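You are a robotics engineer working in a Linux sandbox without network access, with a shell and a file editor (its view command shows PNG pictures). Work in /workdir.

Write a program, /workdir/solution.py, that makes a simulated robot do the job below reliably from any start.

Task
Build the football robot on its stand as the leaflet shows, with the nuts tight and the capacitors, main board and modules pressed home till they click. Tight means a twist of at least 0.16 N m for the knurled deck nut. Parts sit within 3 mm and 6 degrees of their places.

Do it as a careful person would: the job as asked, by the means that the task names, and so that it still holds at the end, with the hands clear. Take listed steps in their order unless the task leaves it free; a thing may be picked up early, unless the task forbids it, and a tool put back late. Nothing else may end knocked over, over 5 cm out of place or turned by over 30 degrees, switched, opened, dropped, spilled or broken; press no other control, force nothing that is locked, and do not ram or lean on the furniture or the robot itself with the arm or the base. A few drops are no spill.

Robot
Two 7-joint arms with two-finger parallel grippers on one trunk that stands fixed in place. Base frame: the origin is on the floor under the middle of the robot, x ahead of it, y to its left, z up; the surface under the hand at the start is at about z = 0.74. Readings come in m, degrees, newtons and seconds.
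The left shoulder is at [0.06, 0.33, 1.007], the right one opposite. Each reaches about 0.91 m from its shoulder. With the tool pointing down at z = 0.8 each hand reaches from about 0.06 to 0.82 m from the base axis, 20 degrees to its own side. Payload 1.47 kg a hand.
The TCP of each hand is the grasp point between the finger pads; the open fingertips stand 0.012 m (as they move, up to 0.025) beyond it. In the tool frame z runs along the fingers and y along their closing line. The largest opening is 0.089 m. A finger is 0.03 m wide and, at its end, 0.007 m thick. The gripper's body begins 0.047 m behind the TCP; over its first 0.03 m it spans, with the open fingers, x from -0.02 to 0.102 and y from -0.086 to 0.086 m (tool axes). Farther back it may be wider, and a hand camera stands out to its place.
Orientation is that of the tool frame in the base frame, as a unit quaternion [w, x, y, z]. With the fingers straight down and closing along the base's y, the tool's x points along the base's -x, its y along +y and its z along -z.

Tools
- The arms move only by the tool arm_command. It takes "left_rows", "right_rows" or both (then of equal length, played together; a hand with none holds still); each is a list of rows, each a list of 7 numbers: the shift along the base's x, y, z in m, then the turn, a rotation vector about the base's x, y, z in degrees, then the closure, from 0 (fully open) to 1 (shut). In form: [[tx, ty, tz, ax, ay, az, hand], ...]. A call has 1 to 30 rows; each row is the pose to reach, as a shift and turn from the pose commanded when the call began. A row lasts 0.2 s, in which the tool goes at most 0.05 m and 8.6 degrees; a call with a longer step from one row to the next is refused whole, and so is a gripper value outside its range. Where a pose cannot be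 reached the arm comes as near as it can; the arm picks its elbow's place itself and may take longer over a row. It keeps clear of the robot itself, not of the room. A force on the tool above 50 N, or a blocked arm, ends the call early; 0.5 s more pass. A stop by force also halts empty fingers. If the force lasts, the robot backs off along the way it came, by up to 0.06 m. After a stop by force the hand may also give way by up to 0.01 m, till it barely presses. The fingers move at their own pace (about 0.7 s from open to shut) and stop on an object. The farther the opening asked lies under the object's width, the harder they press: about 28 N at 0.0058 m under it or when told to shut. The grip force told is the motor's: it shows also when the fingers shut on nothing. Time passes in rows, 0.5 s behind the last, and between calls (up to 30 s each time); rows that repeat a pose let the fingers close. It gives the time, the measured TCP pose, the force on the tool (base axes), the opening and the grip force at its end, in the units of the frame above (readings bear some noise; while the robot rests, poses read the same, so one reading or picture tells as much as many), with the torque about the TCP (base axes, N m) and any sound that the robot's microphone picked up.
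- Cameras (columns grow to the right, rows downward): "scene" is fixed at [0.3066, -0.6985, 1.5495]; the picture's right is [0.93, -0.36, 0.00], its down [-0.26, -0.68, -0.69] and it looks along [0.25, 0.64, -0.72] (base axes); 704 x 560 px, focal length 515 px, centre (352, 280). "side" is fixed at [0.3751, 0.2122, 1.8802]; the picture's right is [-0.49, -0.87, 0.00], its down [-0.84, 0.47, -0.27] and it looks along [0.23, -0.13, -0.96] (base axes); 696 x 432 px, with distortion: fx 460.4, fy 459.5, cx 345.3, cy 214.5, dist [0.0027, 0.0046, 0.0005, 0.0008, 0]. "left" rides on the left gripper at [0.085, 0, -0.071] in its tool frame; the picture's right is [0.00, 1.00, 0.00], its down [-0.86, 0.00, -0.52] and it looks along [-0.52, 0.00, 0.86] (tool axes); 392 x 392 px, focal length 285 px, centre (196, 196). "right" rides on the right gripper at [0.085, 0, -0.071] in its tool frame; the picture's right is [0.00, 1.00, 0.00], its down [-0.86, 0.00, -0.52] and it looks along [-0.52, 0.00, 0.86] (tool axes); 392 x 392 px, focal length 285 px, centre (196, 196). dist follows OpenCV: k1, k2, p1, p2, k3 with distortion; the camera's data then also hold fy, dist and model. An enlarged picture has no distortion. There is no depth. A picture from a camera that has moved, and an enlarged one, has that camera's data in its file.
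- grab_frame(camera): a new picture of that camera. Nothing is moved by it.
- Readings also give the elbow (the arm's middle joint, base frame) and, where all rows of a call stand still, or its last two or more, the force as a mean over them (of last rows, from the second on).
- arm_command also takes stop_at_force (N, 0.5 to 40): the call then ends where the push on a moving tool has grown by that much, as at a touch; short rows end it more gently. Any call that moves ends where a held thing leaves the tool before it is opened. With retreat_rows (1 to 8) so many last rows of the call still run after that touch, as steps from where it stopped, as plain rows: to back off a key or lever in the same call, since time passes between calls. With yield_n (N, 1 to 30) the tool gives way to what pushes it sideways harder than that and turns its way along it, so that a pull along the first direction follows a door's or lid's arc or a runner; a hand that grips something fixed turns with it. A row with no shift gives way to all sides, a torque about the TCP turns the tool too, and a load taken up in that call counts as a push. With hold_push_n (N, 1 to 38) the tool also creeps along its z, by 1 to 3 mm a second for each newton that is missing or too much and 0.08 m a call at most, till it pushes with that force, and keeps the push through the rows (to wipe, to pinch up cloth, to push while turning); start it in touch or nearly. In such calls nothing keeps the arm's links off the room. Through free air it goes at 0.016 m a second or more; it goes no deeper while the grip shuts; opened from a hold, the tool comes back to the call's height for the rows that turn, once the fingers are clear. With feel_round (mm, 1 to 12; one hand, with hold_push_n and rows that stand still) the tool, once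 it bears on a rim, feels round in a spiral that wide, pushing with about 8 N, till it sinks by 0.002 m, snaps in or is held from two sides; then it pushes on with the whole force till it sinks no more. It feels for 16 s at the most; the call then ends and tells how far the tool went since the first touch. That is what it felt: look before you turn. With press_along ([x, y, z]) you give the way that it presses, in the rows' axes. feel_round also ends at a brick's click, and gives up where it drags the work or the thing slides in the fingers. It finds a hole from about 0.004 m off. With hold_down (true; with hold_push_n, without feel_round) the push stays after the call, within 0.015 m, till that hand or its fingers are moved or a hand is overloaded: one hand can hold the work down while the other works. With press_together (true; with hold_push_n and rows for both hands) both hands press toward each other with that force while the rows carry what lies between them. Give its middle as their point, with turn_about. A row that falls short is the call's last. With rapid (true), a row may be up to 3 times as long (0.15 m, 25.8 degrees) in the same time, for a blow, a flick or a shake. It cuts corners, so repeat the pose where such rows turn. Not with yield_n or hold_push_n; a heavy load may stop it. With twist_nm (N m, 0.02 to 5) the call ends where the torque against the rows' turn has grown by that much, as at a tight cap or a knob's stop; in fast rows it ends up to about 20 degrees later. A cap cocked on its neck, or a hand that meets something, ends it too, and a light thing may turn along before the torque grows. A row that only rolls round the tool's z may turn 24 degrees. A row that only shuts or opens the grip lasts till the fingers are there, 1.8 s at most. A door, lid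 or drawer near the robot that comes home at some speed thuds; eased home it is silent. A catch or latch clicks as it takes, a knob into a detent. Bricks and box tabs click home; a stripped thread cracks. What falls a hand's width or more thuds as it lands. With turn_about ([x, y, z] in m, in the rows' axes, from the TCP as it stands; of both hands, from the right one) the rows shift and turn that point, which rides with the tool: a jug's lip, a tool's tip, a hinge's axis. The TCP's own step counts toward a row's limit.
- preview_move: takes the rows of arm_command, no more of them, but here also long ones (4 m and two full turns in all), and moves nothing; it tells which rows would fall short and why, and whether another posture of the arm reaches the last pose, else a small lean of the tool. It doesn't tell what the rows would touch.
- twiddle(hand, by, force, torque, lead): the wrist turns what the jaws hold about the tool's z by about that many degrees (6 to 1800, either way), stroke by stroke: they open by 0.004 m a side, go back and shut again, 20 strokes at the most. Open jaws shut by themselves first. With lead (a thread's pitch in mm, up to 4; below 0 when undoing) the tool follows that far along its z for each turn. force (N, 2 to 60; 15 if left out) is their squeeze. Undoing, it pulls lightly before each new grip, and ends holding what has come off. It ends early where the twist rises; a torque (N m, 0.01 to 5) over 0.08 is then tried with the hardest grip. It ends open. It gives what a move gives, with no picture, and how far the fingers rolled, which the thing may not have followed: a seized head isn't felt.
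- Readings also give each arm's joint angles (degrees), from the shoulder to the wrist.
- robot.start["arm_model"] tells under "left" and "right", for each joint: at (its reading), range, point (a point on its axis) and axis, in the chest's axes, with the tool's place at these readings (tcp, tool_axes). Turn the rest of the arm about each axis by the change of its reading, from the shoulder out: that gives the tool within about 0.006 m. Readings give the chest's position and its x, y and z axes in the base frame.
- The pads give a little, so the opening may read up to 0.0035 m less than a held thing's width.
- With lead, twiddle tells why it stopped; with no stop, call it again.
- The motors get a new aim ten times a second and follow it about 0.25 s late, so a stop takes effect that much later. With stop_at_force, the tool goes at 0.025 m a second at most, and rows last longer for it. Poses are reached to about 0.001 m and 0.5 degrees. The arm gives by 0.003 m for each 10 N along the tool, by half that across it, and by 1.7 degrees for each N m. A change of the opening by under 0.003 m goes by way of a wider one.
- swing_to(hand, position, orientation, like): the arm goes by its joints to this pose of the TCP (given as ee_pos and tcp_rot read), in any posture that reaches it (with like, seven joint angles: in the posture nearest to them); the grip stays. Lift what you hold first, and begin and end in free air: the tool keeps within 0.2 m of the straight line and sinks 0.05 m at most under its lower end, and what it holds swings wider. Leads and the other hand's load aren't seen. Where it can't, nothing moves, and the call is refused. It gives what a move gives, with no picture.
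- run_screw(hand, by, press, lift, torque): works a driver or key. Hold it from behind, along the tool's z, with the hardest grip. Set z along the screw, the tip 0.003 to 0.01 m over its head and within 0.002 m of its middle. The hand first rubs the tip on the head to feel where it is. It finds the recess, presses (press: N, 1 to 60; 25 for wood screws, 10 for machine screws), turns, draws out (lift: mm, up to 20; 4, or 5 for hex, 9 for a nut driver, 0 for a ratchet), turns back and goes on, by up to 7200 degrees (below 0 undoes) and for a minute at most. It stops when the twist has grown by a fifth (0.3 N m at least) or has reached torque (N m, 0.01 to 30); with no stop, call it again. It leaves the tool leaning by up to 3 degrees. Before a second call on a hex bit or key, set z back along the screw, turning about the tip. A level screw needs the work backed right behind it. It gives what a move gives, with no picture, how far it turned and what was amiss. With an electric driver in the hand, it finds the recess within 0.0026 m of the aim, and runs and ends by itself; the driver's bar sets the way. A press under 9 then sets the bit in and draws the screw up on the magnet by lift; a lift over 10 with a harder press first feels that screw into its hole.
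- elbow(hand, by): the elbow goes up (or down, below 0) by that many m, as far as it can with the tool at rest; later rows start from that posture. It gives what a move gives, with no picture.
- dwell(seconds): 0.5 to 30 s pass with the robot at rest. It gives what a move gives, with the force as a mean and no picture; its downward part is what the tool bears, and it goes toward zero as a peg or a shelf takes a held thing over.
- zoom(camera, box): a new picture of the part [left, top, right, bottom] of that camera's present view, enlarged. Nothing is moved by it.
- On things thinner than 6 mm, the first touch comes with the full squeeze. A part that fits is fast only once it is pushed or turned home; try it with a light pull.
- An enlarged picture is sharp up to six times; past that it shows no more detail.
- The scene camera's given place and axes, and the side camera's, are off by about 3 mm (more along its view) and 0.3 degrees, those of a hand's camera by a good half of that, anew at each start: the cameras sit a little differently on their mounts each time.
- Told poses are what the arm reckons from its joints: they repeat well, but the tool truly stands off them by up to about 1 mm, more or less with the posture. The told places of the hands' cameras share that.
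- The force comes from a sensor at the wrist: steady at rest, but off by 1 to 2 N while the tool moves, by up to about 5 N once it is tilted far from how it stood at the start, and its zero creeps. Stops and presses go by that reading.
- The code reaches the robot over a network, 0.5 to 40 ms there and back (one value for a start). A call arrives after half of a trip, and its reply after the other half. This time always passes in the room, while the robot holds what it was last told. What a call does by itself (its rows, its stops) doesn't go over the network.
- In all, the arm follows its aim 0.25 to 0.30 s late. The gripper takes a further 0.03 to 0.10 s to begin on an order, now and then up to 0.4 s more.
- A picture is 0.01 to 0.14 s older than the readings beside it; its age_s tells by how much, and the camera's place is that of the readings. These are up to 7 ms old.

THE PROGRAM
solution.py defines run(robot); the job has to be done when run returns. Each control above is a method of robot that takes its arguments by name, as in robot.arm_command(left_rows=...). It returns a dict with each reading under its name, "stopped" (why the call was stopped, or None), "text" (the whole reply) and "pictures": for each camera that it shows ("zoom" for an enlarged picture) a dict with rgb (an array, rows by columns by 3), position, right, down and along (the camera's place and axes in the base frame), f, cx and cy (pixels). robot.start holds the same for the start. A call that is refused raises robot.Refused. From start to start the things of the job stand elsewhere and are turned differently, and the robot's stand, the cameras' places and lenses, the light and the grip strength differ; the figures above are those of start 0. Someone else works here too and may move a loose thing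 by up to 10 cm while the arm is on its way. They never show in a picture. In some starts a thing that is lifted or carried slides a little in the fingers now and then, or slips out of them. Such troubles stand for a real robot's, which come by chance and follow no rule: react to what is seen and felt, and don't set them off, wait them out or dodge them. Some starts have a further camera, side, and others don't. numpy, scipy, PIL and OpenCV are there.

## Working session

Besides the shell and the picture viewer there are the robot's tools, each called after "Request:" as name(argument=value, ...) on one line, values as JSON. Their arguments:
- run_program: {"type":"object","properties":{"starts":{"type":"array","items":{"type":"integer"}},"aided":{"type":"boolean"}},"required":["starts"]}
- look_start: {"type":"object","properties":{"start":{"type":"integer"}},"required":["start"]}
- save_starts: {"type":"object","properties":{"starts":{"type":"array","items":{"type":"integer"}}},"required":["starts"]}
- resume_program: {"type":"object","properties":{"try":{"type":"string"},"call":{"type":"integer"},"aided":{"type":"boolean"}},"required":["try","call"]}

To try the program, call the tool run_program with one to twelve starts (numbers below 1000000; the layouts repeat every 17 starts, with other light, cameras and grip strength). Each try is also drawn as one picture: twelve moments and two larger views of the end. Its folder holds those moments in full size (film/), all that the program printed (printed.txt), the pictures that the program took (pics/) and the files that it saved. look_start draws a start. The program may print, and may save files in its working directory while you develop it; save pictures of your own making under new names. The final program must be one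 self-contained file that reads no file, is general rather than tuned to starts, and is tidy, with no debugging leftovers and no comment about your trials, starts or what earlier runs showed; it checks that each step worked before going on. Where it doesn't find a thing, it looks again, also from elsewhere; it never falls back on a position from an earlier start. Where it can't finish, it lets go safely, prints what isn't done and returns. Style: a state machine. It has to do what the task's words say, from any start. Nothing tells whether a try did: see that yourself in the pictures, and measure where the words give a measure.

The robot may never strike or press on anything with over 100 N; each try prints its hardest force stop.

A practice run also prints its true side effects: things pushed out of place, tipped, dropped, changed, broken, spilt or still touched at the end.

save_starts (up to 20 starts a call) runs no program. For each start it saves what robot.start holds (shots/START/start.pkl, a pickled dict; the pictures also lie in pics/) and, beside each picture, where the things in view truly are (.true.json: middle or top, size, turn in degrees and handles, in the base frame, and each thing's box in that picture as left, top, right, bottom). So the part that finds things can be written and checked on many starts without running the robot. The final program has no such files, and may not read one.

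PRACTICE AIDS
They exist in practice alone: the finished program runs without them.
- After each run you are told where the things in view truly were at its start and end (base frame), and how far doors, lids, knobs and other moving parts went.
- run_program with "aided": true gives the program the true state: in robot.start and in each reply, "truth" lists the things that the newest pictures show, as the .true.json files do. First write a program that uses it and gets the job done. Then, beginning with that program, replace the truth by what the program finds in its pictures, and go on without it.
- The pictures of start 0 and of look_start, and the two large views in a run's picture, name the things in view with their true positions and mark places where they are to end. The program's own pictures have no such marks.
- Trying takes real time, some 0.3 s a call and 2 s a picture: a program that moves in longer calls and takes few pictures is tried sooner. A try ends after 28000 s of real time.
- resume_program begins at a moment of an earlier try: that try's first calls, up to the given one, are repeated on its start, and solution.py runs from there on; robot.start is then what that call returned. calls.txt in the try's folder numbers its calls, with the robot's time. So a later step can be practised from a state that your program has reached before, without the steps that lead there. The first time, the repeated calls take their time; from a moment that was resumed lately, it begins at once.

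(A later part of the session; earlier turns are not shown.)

```bash
cd /workdir; cp /tmp/30_old.py src/30_vision.py; for s in 39 43 46 47 49; do echo "== $s $(head -1 runs/027_start$s/log.txt | cut -c8-) snaps $(grep -c '! .*heard: snap' runs/027_start$s/log.txt)"; grep -A7 " WEAK " runs/027_start$s/log.txt | grep -E "WEAK|tips|heard|sits|trouble" | cut -c1-150; grep -B1 -A9 "injected break" runs/027_start$s/log.txt | grep -E "stroke|merit|final|hover|grip" | cut -c1-150;  grep -A1 "torque grew" runs/027_start$s/log.txt | grep stroke | awk '{printf "%s@%s ", $3,$4}'; echo; grep -A8 " DROP " runs/027_start$s/log.txt | grep -E "DROP|merit" | cut -c1-120; done
```

```text
== 39 FAULTS [(8, 'sleeve'), (12, 'nut'), (16, 'gyro')] weak {15} broke {12} snaps 5
     1039 WEAK 6.03 []
      ! 1044 heard: snap
     1044 tips [ 0.66 -0.64  1.84 -0.34 -0.11 -0.06] [0.3 0.8 0.9]  ['heard: snap']
     1047 sits board 0.67 [ 0.38 -0.1   1.58  0.03  0.07  0.24]
     765 stroke 0.24 1511.91 [-0.33  0.39  0.35] [-1.5  2.6  0.5] 0.02 22.40
    [553. -96. 848.] merit 1.14 borne 0.30 [truth-est [  7.2  -5.4 -10. ] tilt 0/0 yaw 139.0/49]
    [ 559. -100.  837.] merit 1.72 borne 0.67 [truth-est [ 0.6 -0.7  0.9] tilt 0/1 yaw 139.0/117]
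    right w22.6 lean 0>0 tilt 0>0 open 39 final True goal [ 559. -101.  828.]
     792 hover 0.63 [truth-est [ 0.9 -0.5  0.7] tilt 0/0 yaw 139.0/0]
0.24@2199.19 0.24@2216.88 0.24@2183.78 
     406 DROP sleeve [ 23.2  -83.64 100.05]
    [ 592. -245.  754.] merit 1.50 borne 0.59 [truth-est [ 0.5 -0.   0.6] tilt 90/91 yaw -3.0/87]
    [ 593. -245.  754.] merit 1.42 borne 0.52 [truth-est [ 0.3 -0.3  0.5] tilt 90/90 yaw -3.0/86]
     635 DROP nut [-1.08 -5.68 39.55]
    [ 524. -117.  840.] merit 1.53 borne 0.62 [truth-est [ 1.2 -0.3  0.4] tilt 90/90 yaw 179.0/89]
    [ 524. -117.  840.] merit 1.36 borne 0.49 [truth-est [ 0.9 -0.2  0.3] tilt 90/90 yaw 179.0/88]
== 43 FAULTS [(0, 'solenoid'), (13, 'nut'), (14, 'nut')] weak {15} broke {14} snaps 5
     1310 WEAK 3.98 []
      ! 1315 heard: snap
     1315 tips [ 0.52 -0.25  1.24 -0.11  0.    0.17] [-0.7  1.8  3.3]  ['heard: snap']
     1318 sits board 0.63 [ 0.41  0.04  0.97  0.   -0.11  0.09]
     1222 stroke 0.24 1512.02 [ 0.08  0.16 -0.38] [ 3.2  1.8 -0.1] 0.00 22.40
    [646. 177. 836.] merit 1.74 borne 0.70 [truth-est [-1.3 -0.1  1.6] tilt 0/0 yaw -124.0/109]
    [646. 177. 837.] merit 1.36 borne 0.66 [truth-est [-0.8 -0.4  0.6] tilt 0/0 yaw -124.0/109]
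    left w22.6 lean 0>0 tilt 0>0 open 39 final True goal [646. 177. 828.]
     1248 hover 0.63 [truth-est [-0.2 -0.1  0.6] tilt 0/0 yaw -124.0/-0]
0.24@2213.92 0.24@2198.30 0.24@2193.67 
     71 DROP solenoid [-25.53 -69.4  100.  ]
    [638. -46. 753.] merit 1.38 borne 0.39 [truth-est [-0.7 -0.7  1.6] tilt 90/1 yaw 12.0/99]
    [637. -46. 756.] merit 1.24 borne 0.41 [truth-est [ 0.  -0.5 -1.2] tilt 90/91 yaw 12.0/-25]
     873 DROP nut [  8.69 -52.61  40.07]
    [656. -27. 748.] merit 1.59 borne 0.55 [truth-est [-0.3 -0.1 -0.5] tilt 0/0 yaw -158.0/135]
     1148 DROP nut [-0.38 -0.42 20.5 ]
    [646. 177. 846.] merit 1.42 borne 0.51 [truth-est [-0.7 -0.9 -4.2] tilt 0/179 yaw -52.0/-161]
    [646. 177. 846.] merit 1.43 borne 0.51 [truth-est [-0.8 -0.7 -4.2] tilt 0/180 yaw -52.0/-161]
== 46 FAULTS [(1, 'dribbler'), (14, 'nut'), (17, 'radio')] weak {6} broke {12} snaps 5
     395 WEAK 4.54 []
      ! 400 heard: snap
     400 tips [ 0.21  0.67  0.19 -0.11 -0.02 -0.  ] [-1.2 -1.1  2.5]  ['heard: snap']
     403 sits capacitor 0.56 [-0.3  -0.58  0.47 -0.19  0.45  0.  ]
     625 stroke 0.24 672.20 [ 0.14  0.06 -0.27] [-0.2  0.1  1.1] -0.01 22.10
    [561. -50. 846.] merit 1.30 borne 0.42 [truth-est [-0.5  0.1 -6.2] tilt 0/179 yaw 178.0/44]
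    right w22.6 lean 0>0 tilt 0>0 open 39 final True goal [561. -51. 828.]
     637 hover 0.59 [truth-est [-0.2 -0.4  0.3] tilt 0/0 yaw 178.0/0]
     642 grip 22.40 22.60 [0.64 0.05 1.48]
0.24@2223.32 0.24@2210.55 0.24@2213.31 
     95 DROP dribbler [ -0.22  -1.03 100.  ]
    [475. -50. 796.] merit 1.59 borne 0.58 [truth-est [-0.4  0.1 -1.1] tilt 0/0 yaw -90.0/91]
    [475. -50. 796.] merit 1.49 borne 0.53 [truth-est [-0.3 -0.2 -1.4] tilt 0/0 yaw -90.0/91]
     804 DROP nut [-17.71 -25.25  39.55]
    [531.  -1. 836.] merit 1.57 borne 0.60 [truth-est [-0.6  0.  -0.3] tilt 0/0 yaw 29.0/145]
    [530.  -0. 836.] merit 1.54 borne 0.53 [truth-est [ 0.2 -0.7  0.2] tilt 0/0 yaw 29.0/-160]
     998 DROP radio [ 23.39 -73.53  34.3 ]
    [572. -97. 838.] merit 1.54 borne 0.60 
    [573. -97. 838.] merit 1.55 borne 0.58 
== 47 FAULTS [(10, 'sleeve'), (15, 'board'), (17, 'radio')] weak {6} broke {13} snaps 5
     341 WEAK 4.51 []
      ! 346 heard: snap
     346 tips [0.11 0.45 0.09 0.1  0.13 0.14] [ 0.  -0.4  0.9]  ['heard: snap']
     349 sits capacitor 0.54 [-0.25 -0.27  0.4  -0.23  0.44  0.  ]
     729 stroke 0.24 672.60 [ 0.12 -0.01  0.28] [-0.4 -0.3  0.1] 0.01 22.60
    [545. -26. 841.] merit 1.64 borne 0.61 [truth-est [-0.6  0.2 -0.7] tilt 0/1 yaw -148.0/179]
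    right w22.6 lean 0>0 tilt 0>0 open 39 final True goal [545. -27. 828.]
     741 hover 0.62 [truth-est [-0.2 -0.2  0.3] tilt 0/0 yaw -148.0/0]
     743 grip 22.60 22.60 [ 0.21 -0.35 -0.09]
0.24@2194.46 0.24@2222.47 0.24@2183.60 
     483 DROP sleeve [ 12.89 -54.52 100.05]
    [559.  72. 797.] merit 1.47 borne 0.56 [truth-est [ 0.5  0.1 -0.5] tilt 0/1 yaw -143.0/-66]
    [559.  71. 798.] merit 1.38 borne 0.52 [truth-est [ 0.6  0.7 -0.7] tilt 0/1 yaw -143.0/-66]
     900 DROP board [27.07 81.39 39.5 ]
    [650. 479. 801.] merit 1.56 borne 0.60 
     1048 DROP radio [-12.26 -58.6   34.3 ]
    [ 433. -271.  793.] merit 1.64 borne 0.61 
== 49 FAULTS [(9, 'sleeve'), (15, 'board'), (18, 'battery')] weak {6} broke {12} snaps 5
     359 WEAK 6.61 []
      ! 364 heard: snap
     364 tips [ 0.13  0.45 -0.01 -0.02  0.11  0.22] [-0.4 -0.3  1.2]  ['heard: snap']
     367 sits capacitor 0.60 [-0.49 -0.33  0.42  0.06  0.44  0.  ]
     664 stroke 0.24 504.54 [-0.19  0.05  0.32] [-0.1 -0.4  0. ] 0.00 22.90
    [ 559. -100.  846.] merit 1.28 borne 0.39 [truth-est [ 0.1  0.4 -5.2] tilt 0/179 yaw -174.0/-159]
    right w22.6 lean 0>0 tilt 0>0 open 39 final True goal [ 560. -100.  828.]
     677 hover 0.66 [truth-est [0.3 0.3 0.9] tilt 0/0 yaw -174.0/-0]
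     682 grip 22.90 22.60 [0.68 0.18 0.98]
0.24@2202.83 0.24@2184.39 0.24@2183.83 
     496 DROP sleeve [-2.48  0.26 81.  ]
    [ 538. -161.  862.] merit 1.63 borne 0.71 [truth-est [ 1.2  0.6 -1.3] tilt 36/36 yaw 34.0/-105]
    [ 539. -160.  863.] merit 1.47 borne 0.55 [truth-est [ 0.2  0.2 -1.7] tilt 36/36 yaw 34.0/-103]
     940 DROP board [ 7.79 55.14 39.5 ]
    [513. -47. 847.] merit 1.48 borne 0.56 
    [514. -46. 847.] merit 1.51 borne 0.58 
     1071 DROP battery [-15.14 -82.79 108.7 ]
    [ 648. -237.  753.] merit 1.27 borne 0.49 [truth-est [-0.4  0.5  1. ] tilt 94/94 yaw -122.0/-121]
    [ 648. -237.  755.] merit 1.29 borne 0.50 [truth-est [-0.3  0.4 -0.8] tilt 94/95 yaw -122.0/-123]
```

```bash
cd /workdir; cat src/10_geometry.py src/15_paints.py; sed -n 1,95p src/20_models.py
```

```text
import collections
import contextlib
import dataclasses
import enum
import functools
import itertools

import cv2
import numpy as np
from scipy import ndimage
from scipy.spatial import ConvexHull, cKDTree
from scipy.spatial.transform import Rotation

# ---------------------------------------------------------------- geometry

X, Y, Z = np.eye(3)


def unit(v):
    v = np.asarray(v, float)
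    return v / np.maximum(np.linalg.norm(v, axis=-1, keepdims=True), 1e-12)


def pose(at=(0, 0, 0), rot=None):
    """A 4 x 4 pose from a place and a rotation matrix."""
    T = np.eye(4)
    T[:3, 3] = at
    if rot is not None:
        T[:3, :3] = rot
    return T


def shift(x=0.0, y=0.0, z=0.0):
    return pose((x, y, z))


def turn(axis, degrees=1.0):
    """The pose that turns about an axis through the origin."""
    return pose(rot=Rotation.from_rotvec(np.asarray(axis, float) * degrees, degrees=True).as_matrix())


def inv(T):
    return pose(-T[:3, :3].T @ T[:3, 3], T[:3, :3].T)


def apply(T, points):
    return np.asarray(points, float) @ T[:3, :3].T + T[:3, 3]


def rotvec(T):
    return Rotation.from_matrix(T[:3, :3]).as_rotvec(degrees=True)


def nudge(T, step):
    """T shifted by step[:3] and turned about its own origin by the rotation vector step[3:]."""
    return pose(T[:3, 3] + step[:3], turn(step[3:])[:3, :3] @ T[:3, :3])


def offset(T, ref):
    """The step that nudges ref onto T."""
    return np.r_[T[:3, 3] - ref[:3, 3], rotvec(T @ inv(ref))]


def apart(A, B):
    """Distance and angle between two poses."""
    step = offset(A, B)
    return np.linalg.norm(step[:3]), np.linalg.norm(step[3:])


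def angle(a, b):
    return np.degrees(np.arccos(np.clip(unit(a) @ unit(b), -1, 1)))


def swing(a, b):
    """The shortest turn that takes direction a to direction b."""
    return turn(unit(np.cross(a, b)), angle(a, b))


def heading(v):
    return np.degrees(np.arctan2(v[1], v[0]))


def levelled(T, height):
    return shift(*T[:2, 3], height) @ turn(Z, heading(T[:3, 0]))


def arc(radius, start, stop, count):
    a = np.radians(np.linspace(start, stop, count))
    return radius * np.c_[np.cos(a), np.sin(a)]


def spread(lo, hi, step):
    """The middles of equal pieces of about that length."""
    count = int(abs(hi - lo) / step + 0.937) or 1
    return lo + (hi - lo) * (np.arange(count) + 0.5) / count


# ---------------------------------------------------------------- solid models

class Solid:
    """A convex prism of one paint: a counter-clockwise outline swept from lo to hi along a frame's z."""

    def __init__(self, outline, lo, hi, paint, frame=np.eye(4), bevel=0.0, radius=None):
        self.outline, self.lo, self.hi = np.asarray(outline, float), lo, hi
        self.paint, self.frame, self.bevel, self.radius = paint, frame, bevel, radius
        self.sides = np.roll(self.outline, -1, 0) - self.outline
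        self.normals = unit(np.c_[self.sides[:, 1], -self.sides[:, 0], np.zeros(len(self.sides))])

    def moved(self, T):
        return Solid(self.outline, self.lo, self.hi, self.paint, T @ self.frame, self.bevel, self.radius)

    def planes(self):
        normals = np.r_[self.normals, [Z, -Z]]
        reach = np.r_[np.sum(self.normals[:, :2] * self.outline, 1), self.hi, -self.lo]
        normals = normals @ self.frame[:3, :3].T
        return np.c_[normals, reach + normals @ self.frame[:3, 3]]

    def corners(self):
        return apply(self.frame, [[*p, z] for p in self.outline for z in (self.lo, self.hi)])

    def rim(self, step):
        """Places round the outline, with their outward normals."""
        if self.radius:
            a = spread(0, 2 * np.pi, min(step / self.radius, 0.6))
            return [(self.radius * n, n) for n in np.c_[np.cos(a), np.sin(a), 0 * a]]
        return [(np.r_[p + side * s, 0], n) for p, side, n in zip(self.outline, self.sides, self.normals)
                for s in spread(0, 1, step / np.linalg.norm(side))]

    def edges(self, step):
        """Rows of: centre of rounding, tangent, both face normals (zero on a rod's side), rounding radius."""
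        b, rows = self.bevel, []
        flat = self.hi - self.lo < 0.3
        for p, n in self.rim(step):
            for z, up in ((self.hi, Z),) if flat else ((self.lo, -Z), (self.hi, Z)):
                rows.append([*(p + z * Z - b * (n + up)), *np.cross(Z, n), *n, *up, b])
        for z in () if flat else spread(self.lo + b, self.hi - b, step):
            if self.radius:
                rows += [[0, 0, z, 0, 0, way, 0, 0, 0, 0, 0, 0, self.radius] for way in (1, -1)]
                continue
            for p, n, m in zip(self.outline, self.normals, np.roll(self.normals, 1, 0)):
                if n @ m < 0.9:
                    rows.append([*(np.r_[p, z] - b * (n + m)), *Z, *n, *m, b])
        rows = np.array(rows)
        rows[:, :12] = (rows[:, :12].reshape(-1, 3) @ self.frame[:3, :3].T).reshape(-1, 12)
        rows[:, :3] += self.frame[:3, 3]
        return rows

    def skin(self, step):
        """Rows of: a point of the surface, its normal, the area that it stands for."""
        rim, heights = self.rim(step), spread(self.lo, self.hi, step)
        area = np.linalg.norm(self.sides, axis=1).sum() * (self.hi - self.lo) / len(rim) / len(heights)
        rows = [[*(p + z * Z), *n, area] for p, n in rim for z in heights] if area > 0.1 * step else []
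        (x0, y0), (x1, y1) = self.outline.min(0), self.outline.max(0)
        grid = np.array([[x, y] for x in spread(x0, x1, step) for y in spread(y0, y1, step)])
        inside = grid[(grid @ self.normals[:, :2].T <= np.sum(self.normals[:, :2] * self.outline, 1)).all(1)]
        area = (x1 - x0) * (y1 - y0) / len(grid)
        rows += [[*p, z, *up, area] for p in inside for z, up in ((self.lo, -Z), (self.hi, Z))]
        rows = np.array(rows).reshape(-1, 7)
        return np.c_[apply(self.frame, rows[:, :3]), rows[:, 3:6] @ self.frame[:3, :3].T, rows[:, 6]]


def span(extent):
    """A pair of limits; one number stands for a width about zero."""
    return (-extent / 2, extent / 2) if np.isscalar(extent) else tuple(sorted(extent))


def box(xs, ys, zs, paint, bevel=0.0):
    (x0, x1), (y0, y1) = span(xs), span(ys)
    return Solid([[x0, y0], [x1, y0], [x1, y1], [x0, y1]], *span(zs), paint, bevel=bevel)


def rod(axis, through, diameter, ends, paint, bevel=0.0):
    """A cylinder through a point; its ends are measured from there along the axis."""
    count = 8 if diameter < 8 else 14 if diameter < 30 else 22
    outline = arc(diameter / (1 + np.cos(np.pi / count)), 0, 360, count + 1)[:-1]
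    frame = pose(through) @ (turn(X, 180) if axis[2] == -1 else swing(Z, axis))
    return Solid(outline, *span(ends), paint, frame, bevel, diameter / 2)


def patch(xs, ys, z, paint):
    return box(xs, ys, (z - 0.05, z + 0.05), paint)


def spot(axis, at, diameter, paint):
    return rod(axis, at, diameter, 0.1, paint)


def fence(xs, ys, wall, height, paint):
    """Four walls round a pocket."""
    (x0, x1), (y0, y1), zs = span(xs), span(ys), (0, height)
    return [box((x0 - wall, x1 + wall), ends, zs, paint) for ends in ((y0 - wall, y0), (y1, y1 + wall))] + \
           [box(ends, ys, zs, paint) for ends in ((x0 - wall, x0), (x1, x1 + wall))]


def placed(T, solids):
    return [s.moved(T) for s in solids]


class Shape:
    """Solids that move as one, with the samples that fitting and clearance checks need."""

    def __init__(self, solids, step=2.0):
        self.solids, self.step = solids, step
        planes = [s.planes() for s in solids]
        self.planes = np.concatenate(planes)
        self.first = np.cumsum([0] + [len(p) for p in planes[:-1]])
        self.paints = np.array([PAINT_NAMES.index(s.paint) for s in solids])
        corners = np.concatenate([s.corners() for s in solids])
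        self.corners = corners[ConvexHull(corners).vertices]
        self.middle = (corners.min(0) + corners.max(0)) / 2
        self.radius = np.linalg.norm(corners - self.middle, axis=1).max()
        self.round = all(s.radius and abs(s.frame[2, 2]) > 0.99 for s in solids)

    def edges(self):
        """Edge samples and the solid of each."""
        rows = [s.edges(self.step) for s in self.solids]
        return np.concatenate(rows), np.repeat(np.arange(len(rows)), [len(r) for r in rows])

    def skin(self):
        """Surface samples that lie open, and the paint of each."""
        rows = [s.skin(1.6 * self.step) for s in self.solids]
        paints = np.repeat(self.paints, [len(r) for r in rows])
        rows = np.concatenate(rows)
        lies_open = self.distance(rows[:, :3] + 0.02 * rows[:, 3:6]) > 0
        return rows[lies_open], paints[lies_open]

    def cloud(self):
        return np.r_[self.skin[0][:, :3], self.corners]

    def distance(self, points):
        """About how far points lie outside the shape; below zero inside."""
        beyond = points @ self.planes[:, :3].T - self.planes[:, 3]
        return np.maximum.reduceat(beyond, self.first, 1).min(1)

    def cast(self, origins, rays):
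        """Distance to the first hit of each ray (inf where none) and the solid that is hit."""
        planes = self.planes.astype(np.float32)
        slope = rays.astype(np.float32) @ planes[:, :3].T
        slope[np.abs(slope) < 1e-7] = 1e-7
        t = (planes[:, 3] - np.atleast_2d(origins).astype(np.float32) @ planes[:, :3].T) / slope
        enter = np.maximum.reduceat(np.where(slope < 0, t, -np.inf), self.first, 1)
        leave = np.minimum.reduceat(np.where(slope > 0, t, np.inf), self.first, 1)
        enter[(enter > leave) | (enter < 0)] = np.inf
        return enter.min(1), enter.argmin(1)


# ---------------------------------------------------------------- paints

DARK, RED, ORANGE, YELLOW, GREEN, BLUE, WOOD, GREY, EDGE = HUES = range(9)

# Typical colour of each paint, the hue that it answers to, and those that it may give rise to under some light.
PAINTS = {
    "metal": ((125, 120, 100), {}, (DARK, YELLOW, WOOD)),
    "plate": ((125, 120, 100), {GREY: 0.6}, (DARK, YELLOW, WOOD)),
    "black": ((35, 32, 28), {DARK: 0.85}, ()),
    "print": ((110, 100, 85), {GREY: 0.4, EDGE: 0.7}, HUES),
    "red": ((170, 25, 20), {RED: 1}, (DARK, ORANGE)),
    "orange": ((175, 65, 20), {ORANGE: 1}, (DARK, RED, YELLOW, WOOD)),
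    "yellow": ((205, 140, 35), {YELLOW: 1}, (ORANGE, WOOD)),
    "green": ((25, 85, 35), {GREEN: 0.9}, (DARK,)),
    "blue": ((45, 65, 140), {BLUE: 1}, (DARK,)),
    "teal": ((15, 85, 115), {BLUE: 0.7}, (DARK,)),
    "wood": ((180, 125, 65), {WOOD: 1}, (ORANGE, YELLOW)),
    "white": ((215, 200, 170), {}, (YELLOW,)),
    "paper": ((215, 200, 170), {}, HUES),
    "finger": ((30, 28, 25), {}, HUES),
    "table": ((185, 170, 145), {}, ()),
}
PAINT_NAMES = list(PAINTS)
PAINT_RGB = np.array([rgb for rgb, _, _ in PAINTS.values()], float)
PAINT_HUES = np.array([[hues.get(hue, 0) for hue in HUES] for _, hues, _ in PAINTS.values()], np.float32)
SHINY = np.isin(PAINT_NAMES, ["metal", "plate"])
VIVID = np.isin(PAINT_NAMES, ["black", "red", "orange", "green", "blue"])


def table_colour(rgb, on_table):
    """The colour of the bare table in a picture: that of the brighter ones among the paler pixels."""
    pixels = rgb[on_table if on_table.mean() > 0.1 else np.ones_like(on_table)][::7].astype(float)
    paleness = pixels[:, 2] / (pixels[:, 0] + 30)
    pixels = pixels[(paleness > 0.8 * np.percentile(paleness, 85)) & (pixels[:, 1] >= 0.7 * np.percentile(pixels[:, 1], 85))]
    return np.percentile(pixels, 60, axis=0) + 1 if len(pixels) else PAINT_RGB[-1]


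def thin_edges(smooth):
    """Lines one pixel wide along the sharp edges, from 0 to 1 by their contrast."""
    dx, dy = cv2.Sobel(smooth, -1, 1, 0), cv2.Sobel(smooth, -1, 0, 1)
    strength = np.maximum(np.sqrt(np.sum(dx * dx + dy * dy, 2)) / 3 - 14, 0)
    return (cv2.Canny(dx.astype(np.int16), dy.astype(np.int16), 20, 30, L2gradient=True) > 0) * strength / (strength + 20)


def blur_hue(layer, hue, blur):
    """A blurred hue map; that of the edges keeps its strength whatever the blur."""
    layer = cv2.GaussianBlur(layer, (0, 0), blur)
    return 1.2 * np.tanh(1.6 * blur * layer) if hue == EDGE else layer


def hue_maps(rgb, smooth, white):
    """How much (0 to 255) each pixel looks like each of HUES, given the colour of the bare table."""
    colour = (rgb / white).astype(np.float32)
    hue = (cv2.cvtColor(colour, cv2.COLOR_RGB2HSV)[..., 0] + 60) % 360 - 60
    value = colour.max(2)
    strength = (value - colour.min(2)) / (value + 0.15)

    def band(x, *knots):
        return np.interp(x, knots, (0, 1, 1, 0)[:len(knots)])

    vivid = band(strength, 0.36, 0.52)
    glare = band(colour[..., 1], 1.16, 1.28)
    maps = [vivid * band(hue, -35, -20, 9, 15), vivid * band(hue, 9, 15, 26, 32),
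            np.maximum(band(strength, 0.43, 0.56) * band(hue, 26, 33, 62, 75), 0.8 * glare),
            band(strength, 0.15, 0.3) * band(hue, 75, 95, 170, 190) * (1 - glare),
            band(strength, 0.28, 0.44) * band(hue, 185, 200, 250, 270) * (1 - glare),
            band(strength, 0.18, 0.28, 0.45, 0.56) * band(hue, 20, 28, 42, 50) * band(value, 0.35, 0.55)]
    plain = np.clip(1 - sum(maps), 0, 1)
    dark, grey = plain * (1 - band(value, 0.25, 0.5)), plain * (1 - band(value, 0.55, 0.9))
    return (255 * np.dstack([dark, *maps, grey * (1 - dark), thin_edges(smooth)])).round().astype(np.uint8)
# ---------------------------------------------------------------- the things of the job
# Each part is modelled as it sits in the finished robot: x to the right, y to the back, z up from its foot.

TABLE = 740.0
CHASSIS_TOP = 28.0
DECK_LEVEL, DECK_THICK, DECK_TOP = 58.0, 2.5, 60.5
POSTS, POST_HEIGHT = ((0, 25), (76, 10), (-76, 10)), 73.0
WHEELS = [turn(Z, a - 90) @ shift(58.15) for a in (136, -136, 59, -59)]


def ring(x, y):
    outer, inner = arc(14.9, 15, 375, 13), arc(11.9, 15, 375, 13)
    return [Solid([inner[k], outer[k], outer[k + 1], inner[k + 1]], 0, 8.2, "black", shift(x, y)) for k in range(12)]


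def chassis_solids():
    plate = [(44.7, -70), (79.5, -11), (72.9, 31.2), (28.2, 74.5)]
    solids = [Solid(plate + [(-x, y) for x, y in plate[::-1]], -3, 0, "metal")]
    solids += [Solid(np.r_[arc(87.5, a, b, 6), arc(74, b, a, 2)], -3, 0, "metal")
               for a, b in ((-9.5, 24.5), (68, 112), (155.5, 189.5))]
    solids += ring(34, 2) + ring(-34, 2)
    solids += fence(27.6, (-42.9, 8.9), 2.5, 6.8, "orange") + fence(37.2, (57.9, 79.1), 2.2, 16, "orange")
    solids += [rod(Z, (x, y, 0), 5.9, (0, POST_HEIGHT), "metal", 0.5) for x, y in POSTS]
    pins = [(32, -60, 0), (-32, -60, 0)] + [apply(T, (0, y, 0)) for T in WHEELS for y in (12, -12)]
    return solids + [rod(Z, pin, 4, (0, 7.2), "metal", 0.8) for pin in pins]


def drive_solids():
    solids = [box((-12, 14.7), 38, (0, 8), "metal"), box((12.1, 14.7), 38, (8, 56.1), "metal", 0.5),
              box((9.3, 12.1), 36.6, (17, 55), "green", 0.4), rod(X, (0, 0, 36), 35.6, (-7.9, 9.3), "black", 0.8),
              spot(-X, (-7.9, 0, 36), 12.6, "metal"), spot(X, (28.5, 0, 21.2), 5.5, "metal"),
              rod(X, (0, 0, 21.2), 37.5, (15.7, 19.7), "black"),
              rod(X, (0, 0, 21.2), 53.6, (19.7, 28.5), "metal", 0.5)]
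    solids += [spot(way * Z, (0, y, 4 + 4 * way), 4.9, "black") for y in (12, -12) for way in (1, -1)]
    roller = rod(Y, (24.1, 0, 23), 10.6, 2.8, "black", 1)
    return solids + [roller.moved(shift(z=21.2) @ turn(X, k * 360 / 21)) for k in range(21)]


def module_solids(wide, deep, paint):
    return [box(wide + 0.2, deep + 0.2, (0, 7), paint), box(wide, deep, (7, 16), paint, 0.6), patch(16, 6, 16, "white")]


def deck_solids():
    return [Solid(arc(87.5, -53.1, 233.1, 48), 0, DECK_THICK, "plate"), box(39.8, (-34.8, -20.9), (DECK_THICK, 13), "black"),
            patch(37.8, (57.6, 79.4), DECK_THICK, "table")] + [spot(Z, (x, y, DECK_THICK), 7.4, "table") for x, y in POSTS]


def battery_solids():
    def slab(xs, foot, proud, paint):
        side = [(9.25 + proud, foot), (9.25 + proud, 85.5), (5.2 + proud, 95.2 + proud)]
        return Solid(side + [(-y, z) for y, z in side[::-1]], *xs, paint, pose(rot=np.array([Y, Z, X]).T))

    return [slab((-16, 16), 0, 0, "black"), slab((8.4, 16.1), 82, 0.1, "teal"), box(34.4, 13.4, (26, 84.5), "metal"),
            box((-12, 8), (-9.35, -9.25), (5, 51.7), "white"), box(15.2, 8.4, (94, 101.3), "yellow", 0.5)] \
        + [solid for x in (3.5, -3.5) for solid in (rod(Z, (x, 0, 0), 6.8, (101.3, 109.3), "yellow"),
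                                                    spot(Z, (x, 0, 109.3), 3.7, "black"))]


CHASSIS = Shape(chassis_solids(), 2.5)
CHASSIS_ON_STAND = Shape(CHASSIS.solids + [box(210, 210, (-CHASSIS_TOP, 8 - CHASSIS_TOP), "wood", 1)], 2.5)
DRIVE = Shape(drive_solids())
DECK = Shape(deck_solids(), 3)
SOLENOID = Shape([box(26, 50, (0, 2), "metal", 0.4), box(26, (-25, -22.4), (0, 28), "metal", 1),
                  box(26, (22.4, 25), (0, 28), "metal", 1), rod(Y, (0, 0, 15.2), 25, 44.8, "orange"),
                  rod(Y, (0, 0, 15.2), 8, (-41.8, -25), "metal"), box(34, (-45, -41.8), (8, 20.2), "metal", 1)])
DRIBBLER = Shape([box(75.9, 16, (42.2, 54), "blue", 1.4), box((26, 38), 16, (0, 42.2), "blue", 0.3),
                  box((-38, -26), 16, (0, 42.2), "blue", 0.3), rod(X, (0, 0, 30.8), 12.8, 52, "orange"),
                  spot(Z, (32, 0, 54.3), 4.4, "metal"), spot(Z, (-32, 0, 54.3), 4.4, "metal")])
CAPACITOR = Shape([rod(Z, (0, 0, 0), 22, (0, 50), "black", 1.4), spot(Z, (0, 0, 50), 17.1, "metal"),
                   rod(Z, (0, 0, 0), 22.2, (29.7, 35.8), "yellow")], 1.5)
SLEEVE = Shape([rod(Z, (0, 0, 0), 12.9, (0, 58), "red", 0.5), spot(Z, (0, 0, 58), 6.8, "black"),
                spot(-Z, (0, 0, 0), 6.8, "black")], 1.5)
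NUT = Shape([rod(Z, (0, 0, 0), 22.5, (4.3, 14), "yellow"), rod(Z, (0, 0, 0), 12, (0, 4.3), "yellow"),
             spot(Z, (0, 0, 14), 6.4, "black"), spot(-Z, (0, 0, 0), 6.4, "black")], 1.5)
BOARD = Shape([box(99.9, 56, (11.8, 13.9), "green"), box(22.1, 22.1, (13.9, 30.2), "metal"),
               box((-39, -27), 17.9, (13.9, 19.5), "blue", 0.3), box((25.5, 40.5), 14.9, (13.9, 19.5), "red", 0.3),
               patch((19.9, 46.1), 32.2, 13.9, "white"), patch((-46.1, -19.9), 32.2, 13.9, "white"),
               box(72.9, (-23.5, -18.1), (13.9, 17.3), "black")]
              + [rod(Z, (x, y, 0), 5, (0, 11.8), "yellow") for x in (45, -45) for y in (23, -23)], 2.5)
GYRO = Shape(module_solids(22.8, 22.8, "red"), 1.5)
RADIO = Shape(module_solids(19.8, 25.8, "blue"), 1.5)
BATTERY = Shape(battery_solids(), 2)
RAIL = Shape([box(325, 50, (0, 11.5), "wood", 0.5)], 5)
RACK = Shape([box(250, 56, (0, 9), "wood", 0.5)] + placed(shift(82, 0, 9), fence(38, 23, 3, 16, "wood")), 5)
LEAFLET = Shape(placed(turn(X, 55.5), [box(420, (10, 312), (-3, 0), "paper"), patch((-200, 48), (287, 307), 0, "print")]
                       + [spot(Z, (82 * column, y, 0), 62, "print") for column in range(-2, 3) for y in (133, 225)]
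                       + [spot(Z, (x, 50, 0), size, "print") for x, size in ((-160, 45), (-40, 68), (119, 68))]), 8)


# ---------------------------------------------------------------- the hand

FULL_OPENING = 89.0
CAMERA_SIZE, CAMERA_FOCUS = 392, 285.0
HAND_CAMERA = pose((85, 0, -71), turn(Y, -31.13)[:3, :3] @ turn(Z, 90)[:3, :3])
```

```bash
cd /workdir; sed -n 1,156p src/30_vision.py; sed -n '212,/^class Evidence/p' src/30_vision.py
```

```text
# ---------------------------------------------------------------- pictures and edge fitting

class Picture:
    """A picture, the pose of the camera that took it, and the shapes that stand in its view."""

    def __init__(self, rgb, focus, centre, camera, blockers=()):
        self.rgb, self.f, self.centre = rgb, focus, np.array(centre) - 0.5
        self.pose, self.blockers = camera, blockers

    def smooth(self):
        return cv2.GaussianBlur(self.rgb.astype(np.float32), (0, 0), 0.8)

    def hues(self):
        return hue_maps(self.rgb, self.smooth, table_colour(self.rgb, self.shows_table((330, 880, -600, 600))))

    def shows_table(self, area):
        """Which pixels look toward this area (x0, x1, y0, y1) of the table."""
        rays, eye = self.rays(np.indices(self.rgb.shape[1::-1]).T), self.pose[:3, 3]
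        x, y, _ = (eye + rays * (TABLE - eye[2]) / np.minimum(rays[..., 2:], -1e-3)).transpose(2, 0, 1)
        return (x > area[0]) & (x < area[1]) & (y > area[2]) & (y < area[3])

    def covers(self, bodies):
        """For each paint that shows of these placed shapes, the pixels that it takes up."""
        size, stride = self.rgb.shape[1::-1], 4
        rays = self.rays(np.indices(size).T[stride // 2::stride, stride // 2::stride])
        paints = first_hit(bodies, self.pose[:3, 3], rays.reshape(-1, 3))[1].reshape(rays.shape[:2])
        return {PAINT_NAMES[paint]: cv2.dilate(cv2.resize(np.uint8(paints == paint), size), np.ones((9, 9), np.uint8)) > 0
                for paint in np.unique(paints[paints >= 0])}

    def project(self, points):
        """Pixels and depths of points in the base frame."""
        local = apply(inv(self.pose), points)
        depth = np.maximum(local[..., 2], 1.0)
        return self.centre + self.f * local[..., :2] / depth[..., None], depth

    def shows(self, pixels, margin=2):
        return ((pixels > margin) & (pixels < np.array(self.rgb.shape[1::-1]) - 1 - margin)).all(-1)

    def may_show(self, shape, T):
        centre, depth = self.project(apply(T, shape.middle))
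        return depth < shape.radius or self.shows(centre, -1.3 * shape.radius * self.f / depth)

    def shows_whole(self, shape, T):
        pixels = self.project(apply(T, shape.corners))[0]
        return self.shows(pixels).mean() > 0.7

    def rays(self, pixels):
        flat = (np.asarray(pixels, float) - self.centre) / self.f
        return unit(np.concatenate([flat, np.ones_like(flat[..., :1])], -1)) @ self.pose[:3, :3].T


def first_hit(bodies, eye, rays):
    """Distance, paint and solid (of the first body only, else -1) where rays meet placed shapes."""
    far, paint, solid = np.full(len(rays), np.inf), np.full(len(rays), -1), np.full(len(rays), -1)
    for k, (shape, T) in enumerate(bodies):
        to_middle = apply(T, shape.middle) - eye
        near = np.flatnonzero(np.linalg.norm(np.cross(rays, to_middle), axis=1) < shape.radius)
        if len(near):
            hit, which = shape.cast(apply(inv(T), eye), rays[near] @ T[:3, :3])
            closer = hit < far[near] - 0.01
            near, which = near[closer], which[closer]
            far[near], paint[near], solid[near] = hit[closer], shape.paints[which], -1 if k else which
    return far, paint, solid


class Outline:
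    """The edges of a placed shape that one picture should show, and the contrast across them."""

    def __init__(self, picture, shape, T, others=()):
        self.picture, self.shape = picture, shape
        rows, owner = shape.edges
        self.index = np.flatnonzero(picture.shows(picture.project(apply(T, rows[:, :3]))[0], 4))
        points, out, facing = self.locate(T)
        self.index, points, out = self.index[facing > 0], points[facing > 0], out[facing > 0]
        facing, eye = facing[facing > 0], picture.pose[:3, 3]
        bodies = [(shape, T), *others, *picture.blockers]
        far = np.linalg.norm(points - eye, axis=1)
        _, inner, solid = first_hit(bodies, eye, unit(points - 0.35 * out - eye))
        behind, outer, _ = first_hit(bodies, eye, unit(points + 0.5 * out - eye))
        keep = (solid == owner[self.index]) & (behind > far - 1.5) & (outer != PAINT_NAMES.index("finger"))
        keep &= (inner != outer) | (facing == 2) | (behind > far + 3)
        self.index, inner, outer = self.index[keep], inner[keep], outer[keep]
        contrast = PAINT_RGB[outer] - PAINT_RGB[inner]
        self.signed = np.linalg.norm(contrast, axis=1) > 45
        self.signed &= ~(SHINY[inner] & ~VIVID[outer]) & ~(SHINY[outer] & ~VIVID[inner])
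        self.contrast = unit(contrast)
        self.weight = np.where(inner == outer, 0.3, np.where(self.signed, 1.0, 0.6))

    def locate(self, T):
        """Edge points, outward directions across the view, and how many of their two faces show."""
        rows = self.shape.edges[0][self.index]
        centre, tangent, n1, n2 = rows[:, :3], rows[:, 3:6], rows[:, 6:9], rows[:, 9:12]
        view = unit(apply(inv(T), self.picture.pose[:3, 3]) - centre)
        out = np.cross(tangent, view)
        sideways = np.linalg.norm(out, axis=1) > 0.25
        out = unit(out) * np.where(np.sum(out * (n1 + n2), 1) < 0, -1, 1)[:, None]
        facing = (np.sum(n1 * view, 1) > 0.03).astype(int) + (np.sum(n2 * view, 1) > 0.03) + ~n1.any(1)
        points = centre + rows[:, 12:] * np.where(facing[:, None] == 2, unit(n1 + n2), out)
        return apply(T, points), out @ T[:3, :3].T, facing * sideways

    def profiles(self, T, reach):
        """Edge points, their directions, offsets along those, and the edge strength (0 to 1) at each."""
        points, out, _ = self.locate(T)
        pixels, depth = self.picture.project(points)
        across = self.picture.project(points + out)[0] - pixels
        self.grain = np.median(depth) / self.picture.f
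        grain = max(self.grain, reach / 22)
        count = int(np.ceil(max(reach, 2.5 * grain) / grain * 1.5))
        offsets = np.arange(-count - 2, count + 3) * grain / 1.5
        along = unit(across[:, ::-1] * [1, -1]) * 0.3 * self.shape.step * np.linalg.norm(across, axis=1)[:, None]
        lines = pixels[:, None] + offsets[:, None] * across[:, None]
        colours = sum(cv2.remap(self.picture.smooth, (lines + k * along[:, None]).astype(np.float32), None,
                                cv2.INTER_LINEAR, borderMode=cv2.BORDER_REPLICATE) for k in (-1, 0, 1)) / 3
        change = colours[:, 3:-1] - colours[:, 1:-3] + 0.5 * (colours[:, 4:] - colours[:, :-4])
        strength = np.where(self.signed[:, None], np.maximum(np.sum(change * self.contrast[:, None], 2), 0),
                            np.linalg.norm(change, axis=2))
        strength = np.maximum(strength - 6, 0)
        return points, out, offsets[2:-2], strength / (strength + 25)

    def match(self, T, reach):
        """Edge points, their directions, how far off the picture's edges lie, and a weight for each."""
        points, out, offsets, strength = self.profiles(T, reach)
        left, mid, right = strength[:, :-2], strength[:, 1:-1], strength[:, 2:]
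        worth = mid * ((mid > left) & (mid >= right)) / (1 + (1.5 * offsets[1:-1] / offsets[-1]) ** 2)
        pick = np.arange(len(points)), worth.argmax(1)
        fine = 0.5 * (left - right)[pick] / np.minimum((left - 2 * mid + right)[pick], -1e-6)
        found = offsets[1:-1][pick[1]] + np.clip(fine, -0.5, 0.5) * (offsets[1] - offsets[0])
        return points, out, found, self.weight * mid[pick] * (worth[pick] > 0)


def outlines(pictures, shape, T, others):
    found = [Outline(picture, shape, T, others) for picture in pictures if picture.may_show(shape, T)]
    return [o for o in found if len(o.index) >= 4]


def levers(points, out, T):
    """How each edge point moves along its direction under a nudge of T."""
    return np.c_[out, np.radians(np.cross(points - T[:3, 3], out))]


def best_step(tables, prior, sigma, rng):
    """The nudge that lays most edge points on edges, sought at random over the spread sigma."""
    step, width = np.zeros(6), np.array(sigma, float)
    total = sum(weight.sum() for *_, weight in tables)
    for count in (1500, 400, 300):
        steps = step + np.r_[[np.zeros(6)], rng.normal(size=(count, 6)) * width]
        worth = -0.004 * total * np.sum(((steps + prior) / sigma) ** 2, 1)
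        for lever, offsets, strength, weight in tables:
            column = ((steps @ lever.T - offsets[0]) / (offsets[1] - offsets[0])).round().astype(int)
            worth += strength[np.arange(len(lever)), np.clip(column, 0, len(offsets) - 1)] @ weight
        step, width = steps[worth.argmax()], width * 0.35
    return step



@functools.lru_cache(None)
def looks(shape):
    """Blurred hue patterns of a shape from every direction: per level of detail the blur, points and hues."""
    size, pitch, distance = 60, shape.radius / 25, 20 * shape.radius
    pixels, levels = np.indices((size, size)).T, {4: [], 2: []}
    for direction in VIEW_DIRECTIONS:
        eye = shape.middle + distance * direction
        camera = Picture(pixels, distance / pitch, (size / 2, size / 2), pose(eye) @ swing(Z, -direction))
        rays = camera.rays(pixels)
        far, paint, _ = first_hit([(shape, np.eye(4))], eye, rays.reshape(-1, 3))
        hit = np.isfinite(far).reshape(size, size)
        outside, nearest = ndimage.distance_transform_edt(~hit, return_indices=True)
        points = eye + rays * np.minimum(far, 2 * distance).reshape(size, size)[tuple(nearest)][..., None]
        hues = PAINT_HUES[paint].reshape(size, size, -1)
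        outline = Outline(camera, shape, np.eye(4))
        u, v = camera.project(outline.locate(np.eye(4))[0])[0].round().astype(int).T
        np.add.at(hues[..., EDGE], (v, u), 0.65 * outline.weight * shape.step / pitch)
        for stride, rows in levels.items():
            keep = np.zeros_like(hit)
            keep[stride // 2::stride, stride // 2::stride] = True
            keep &= outside <= 1.5 * stride
            blurred = np.dstack([blur_hue(hues[..., hue], hue, 0.6 * stride) for hue in HUES])
            rows.append(np.c_[points[keep], blurred[keep], keep[keep]])
    padded = {stride: np.array([np.pad(r, ((0, max(map(len, rows)) - len(r)), (0, 0))) for r in rows], np.float32)
              for stride, rows in levels.items()}
    return [(0.6 * stride * pitch, rows) for stride, rows in padded.items()]


class Evidence:
```

```bash
cd /workdir; ls; ls dev; wc -l src/*; cat dev/build.sh; cat dev/mk.py; ls runs | tail -5; free -m; df -h /workdir | tail -1
```

```text
__pycache__
dev
pics
runs
shots
solution.py
src
start0
base.py
build.sh
data.py
ed.py
fit0.py
fit1.py
fit2.py
fit3.py
measure.py
mk.py
mont.py
ortho.py
shapes0.py
short.sh
stats.py
t_bat.py
t_fit.py
t_fix.py
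t_hold.py
t_plan.py
t_plan2.py
t_plan3.py
t_plan4.py
t_screw.py
t_search.py
truth.py
ts.sh
x_dev.py
x_faults.py
x_survey.py
   249 src/10_geometry.py
    70 src/15_paints.py
   122 src/20_models.py
   369 src/30_vision.py
   229 src/35_finding.py
   236 src/40_hands.py
   294 src/50_planning.py
   525 src/60_job.py
  2094 total
#!/bin/bash
# usage: build.sh [extra files...]  -> solution.py = src/*.py + extras
cd /workdir; python - "$@" <<'P'
import sys,glob
parts=[open(f).read().strip('\n') for f in sorted(glob.glob('src/*.py'))+sys.argv[1:]]
open('solution.py','w').write('\n\n\n'.join(parts)+'\n')
P
python -m py_compile solution.py && wc -l solution.py
"""usage: mk.py [RUN CALL] [-s 'stop expr'] [-x extra.py] -> solution.py with the dev harness"""
import sys,glob,subprocess,argparse
a=argparse.ArgumentParser(); a.add_argument('run',nargs='?'); a.add_argument('call',nargs='?',type=int); a.add_argument('-s'); a.add_argument('-x'); a.add_argument('-t'); a=a.parse_args()
x=''
if a.run:
    fs=sorted(glob.glob(f'/workdir/runs/{a.run}*/**/state_{a.call:04d}_{a.t or "*"}.pkl',recursive=True),key=lambda f:__import__('os').path.getmtime(f)); print(fs[0])
    x+=f'RESUME={open(fs[0],"rb").read()!r}\n'
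if a.s: x+=f'def stop(job,state):\n    return {a.s}\n'
if a.x: x+=open(a.x).read()
open('/tmp/x.py','w').write(x+'\n')
subprocess.run(['bash','/workdir/dev/build.sh','/tmp/x.py','dev/x_dev.py'])
027_start44
027_start45
027_start46
027_start47
027_start49
               total        used        free      shared  buff/cache   available
Mem:            3984         343        3464          13         440        3641
Swap:              0           0           0
/dev/vda        252G  4.9G   77G   6% /
```

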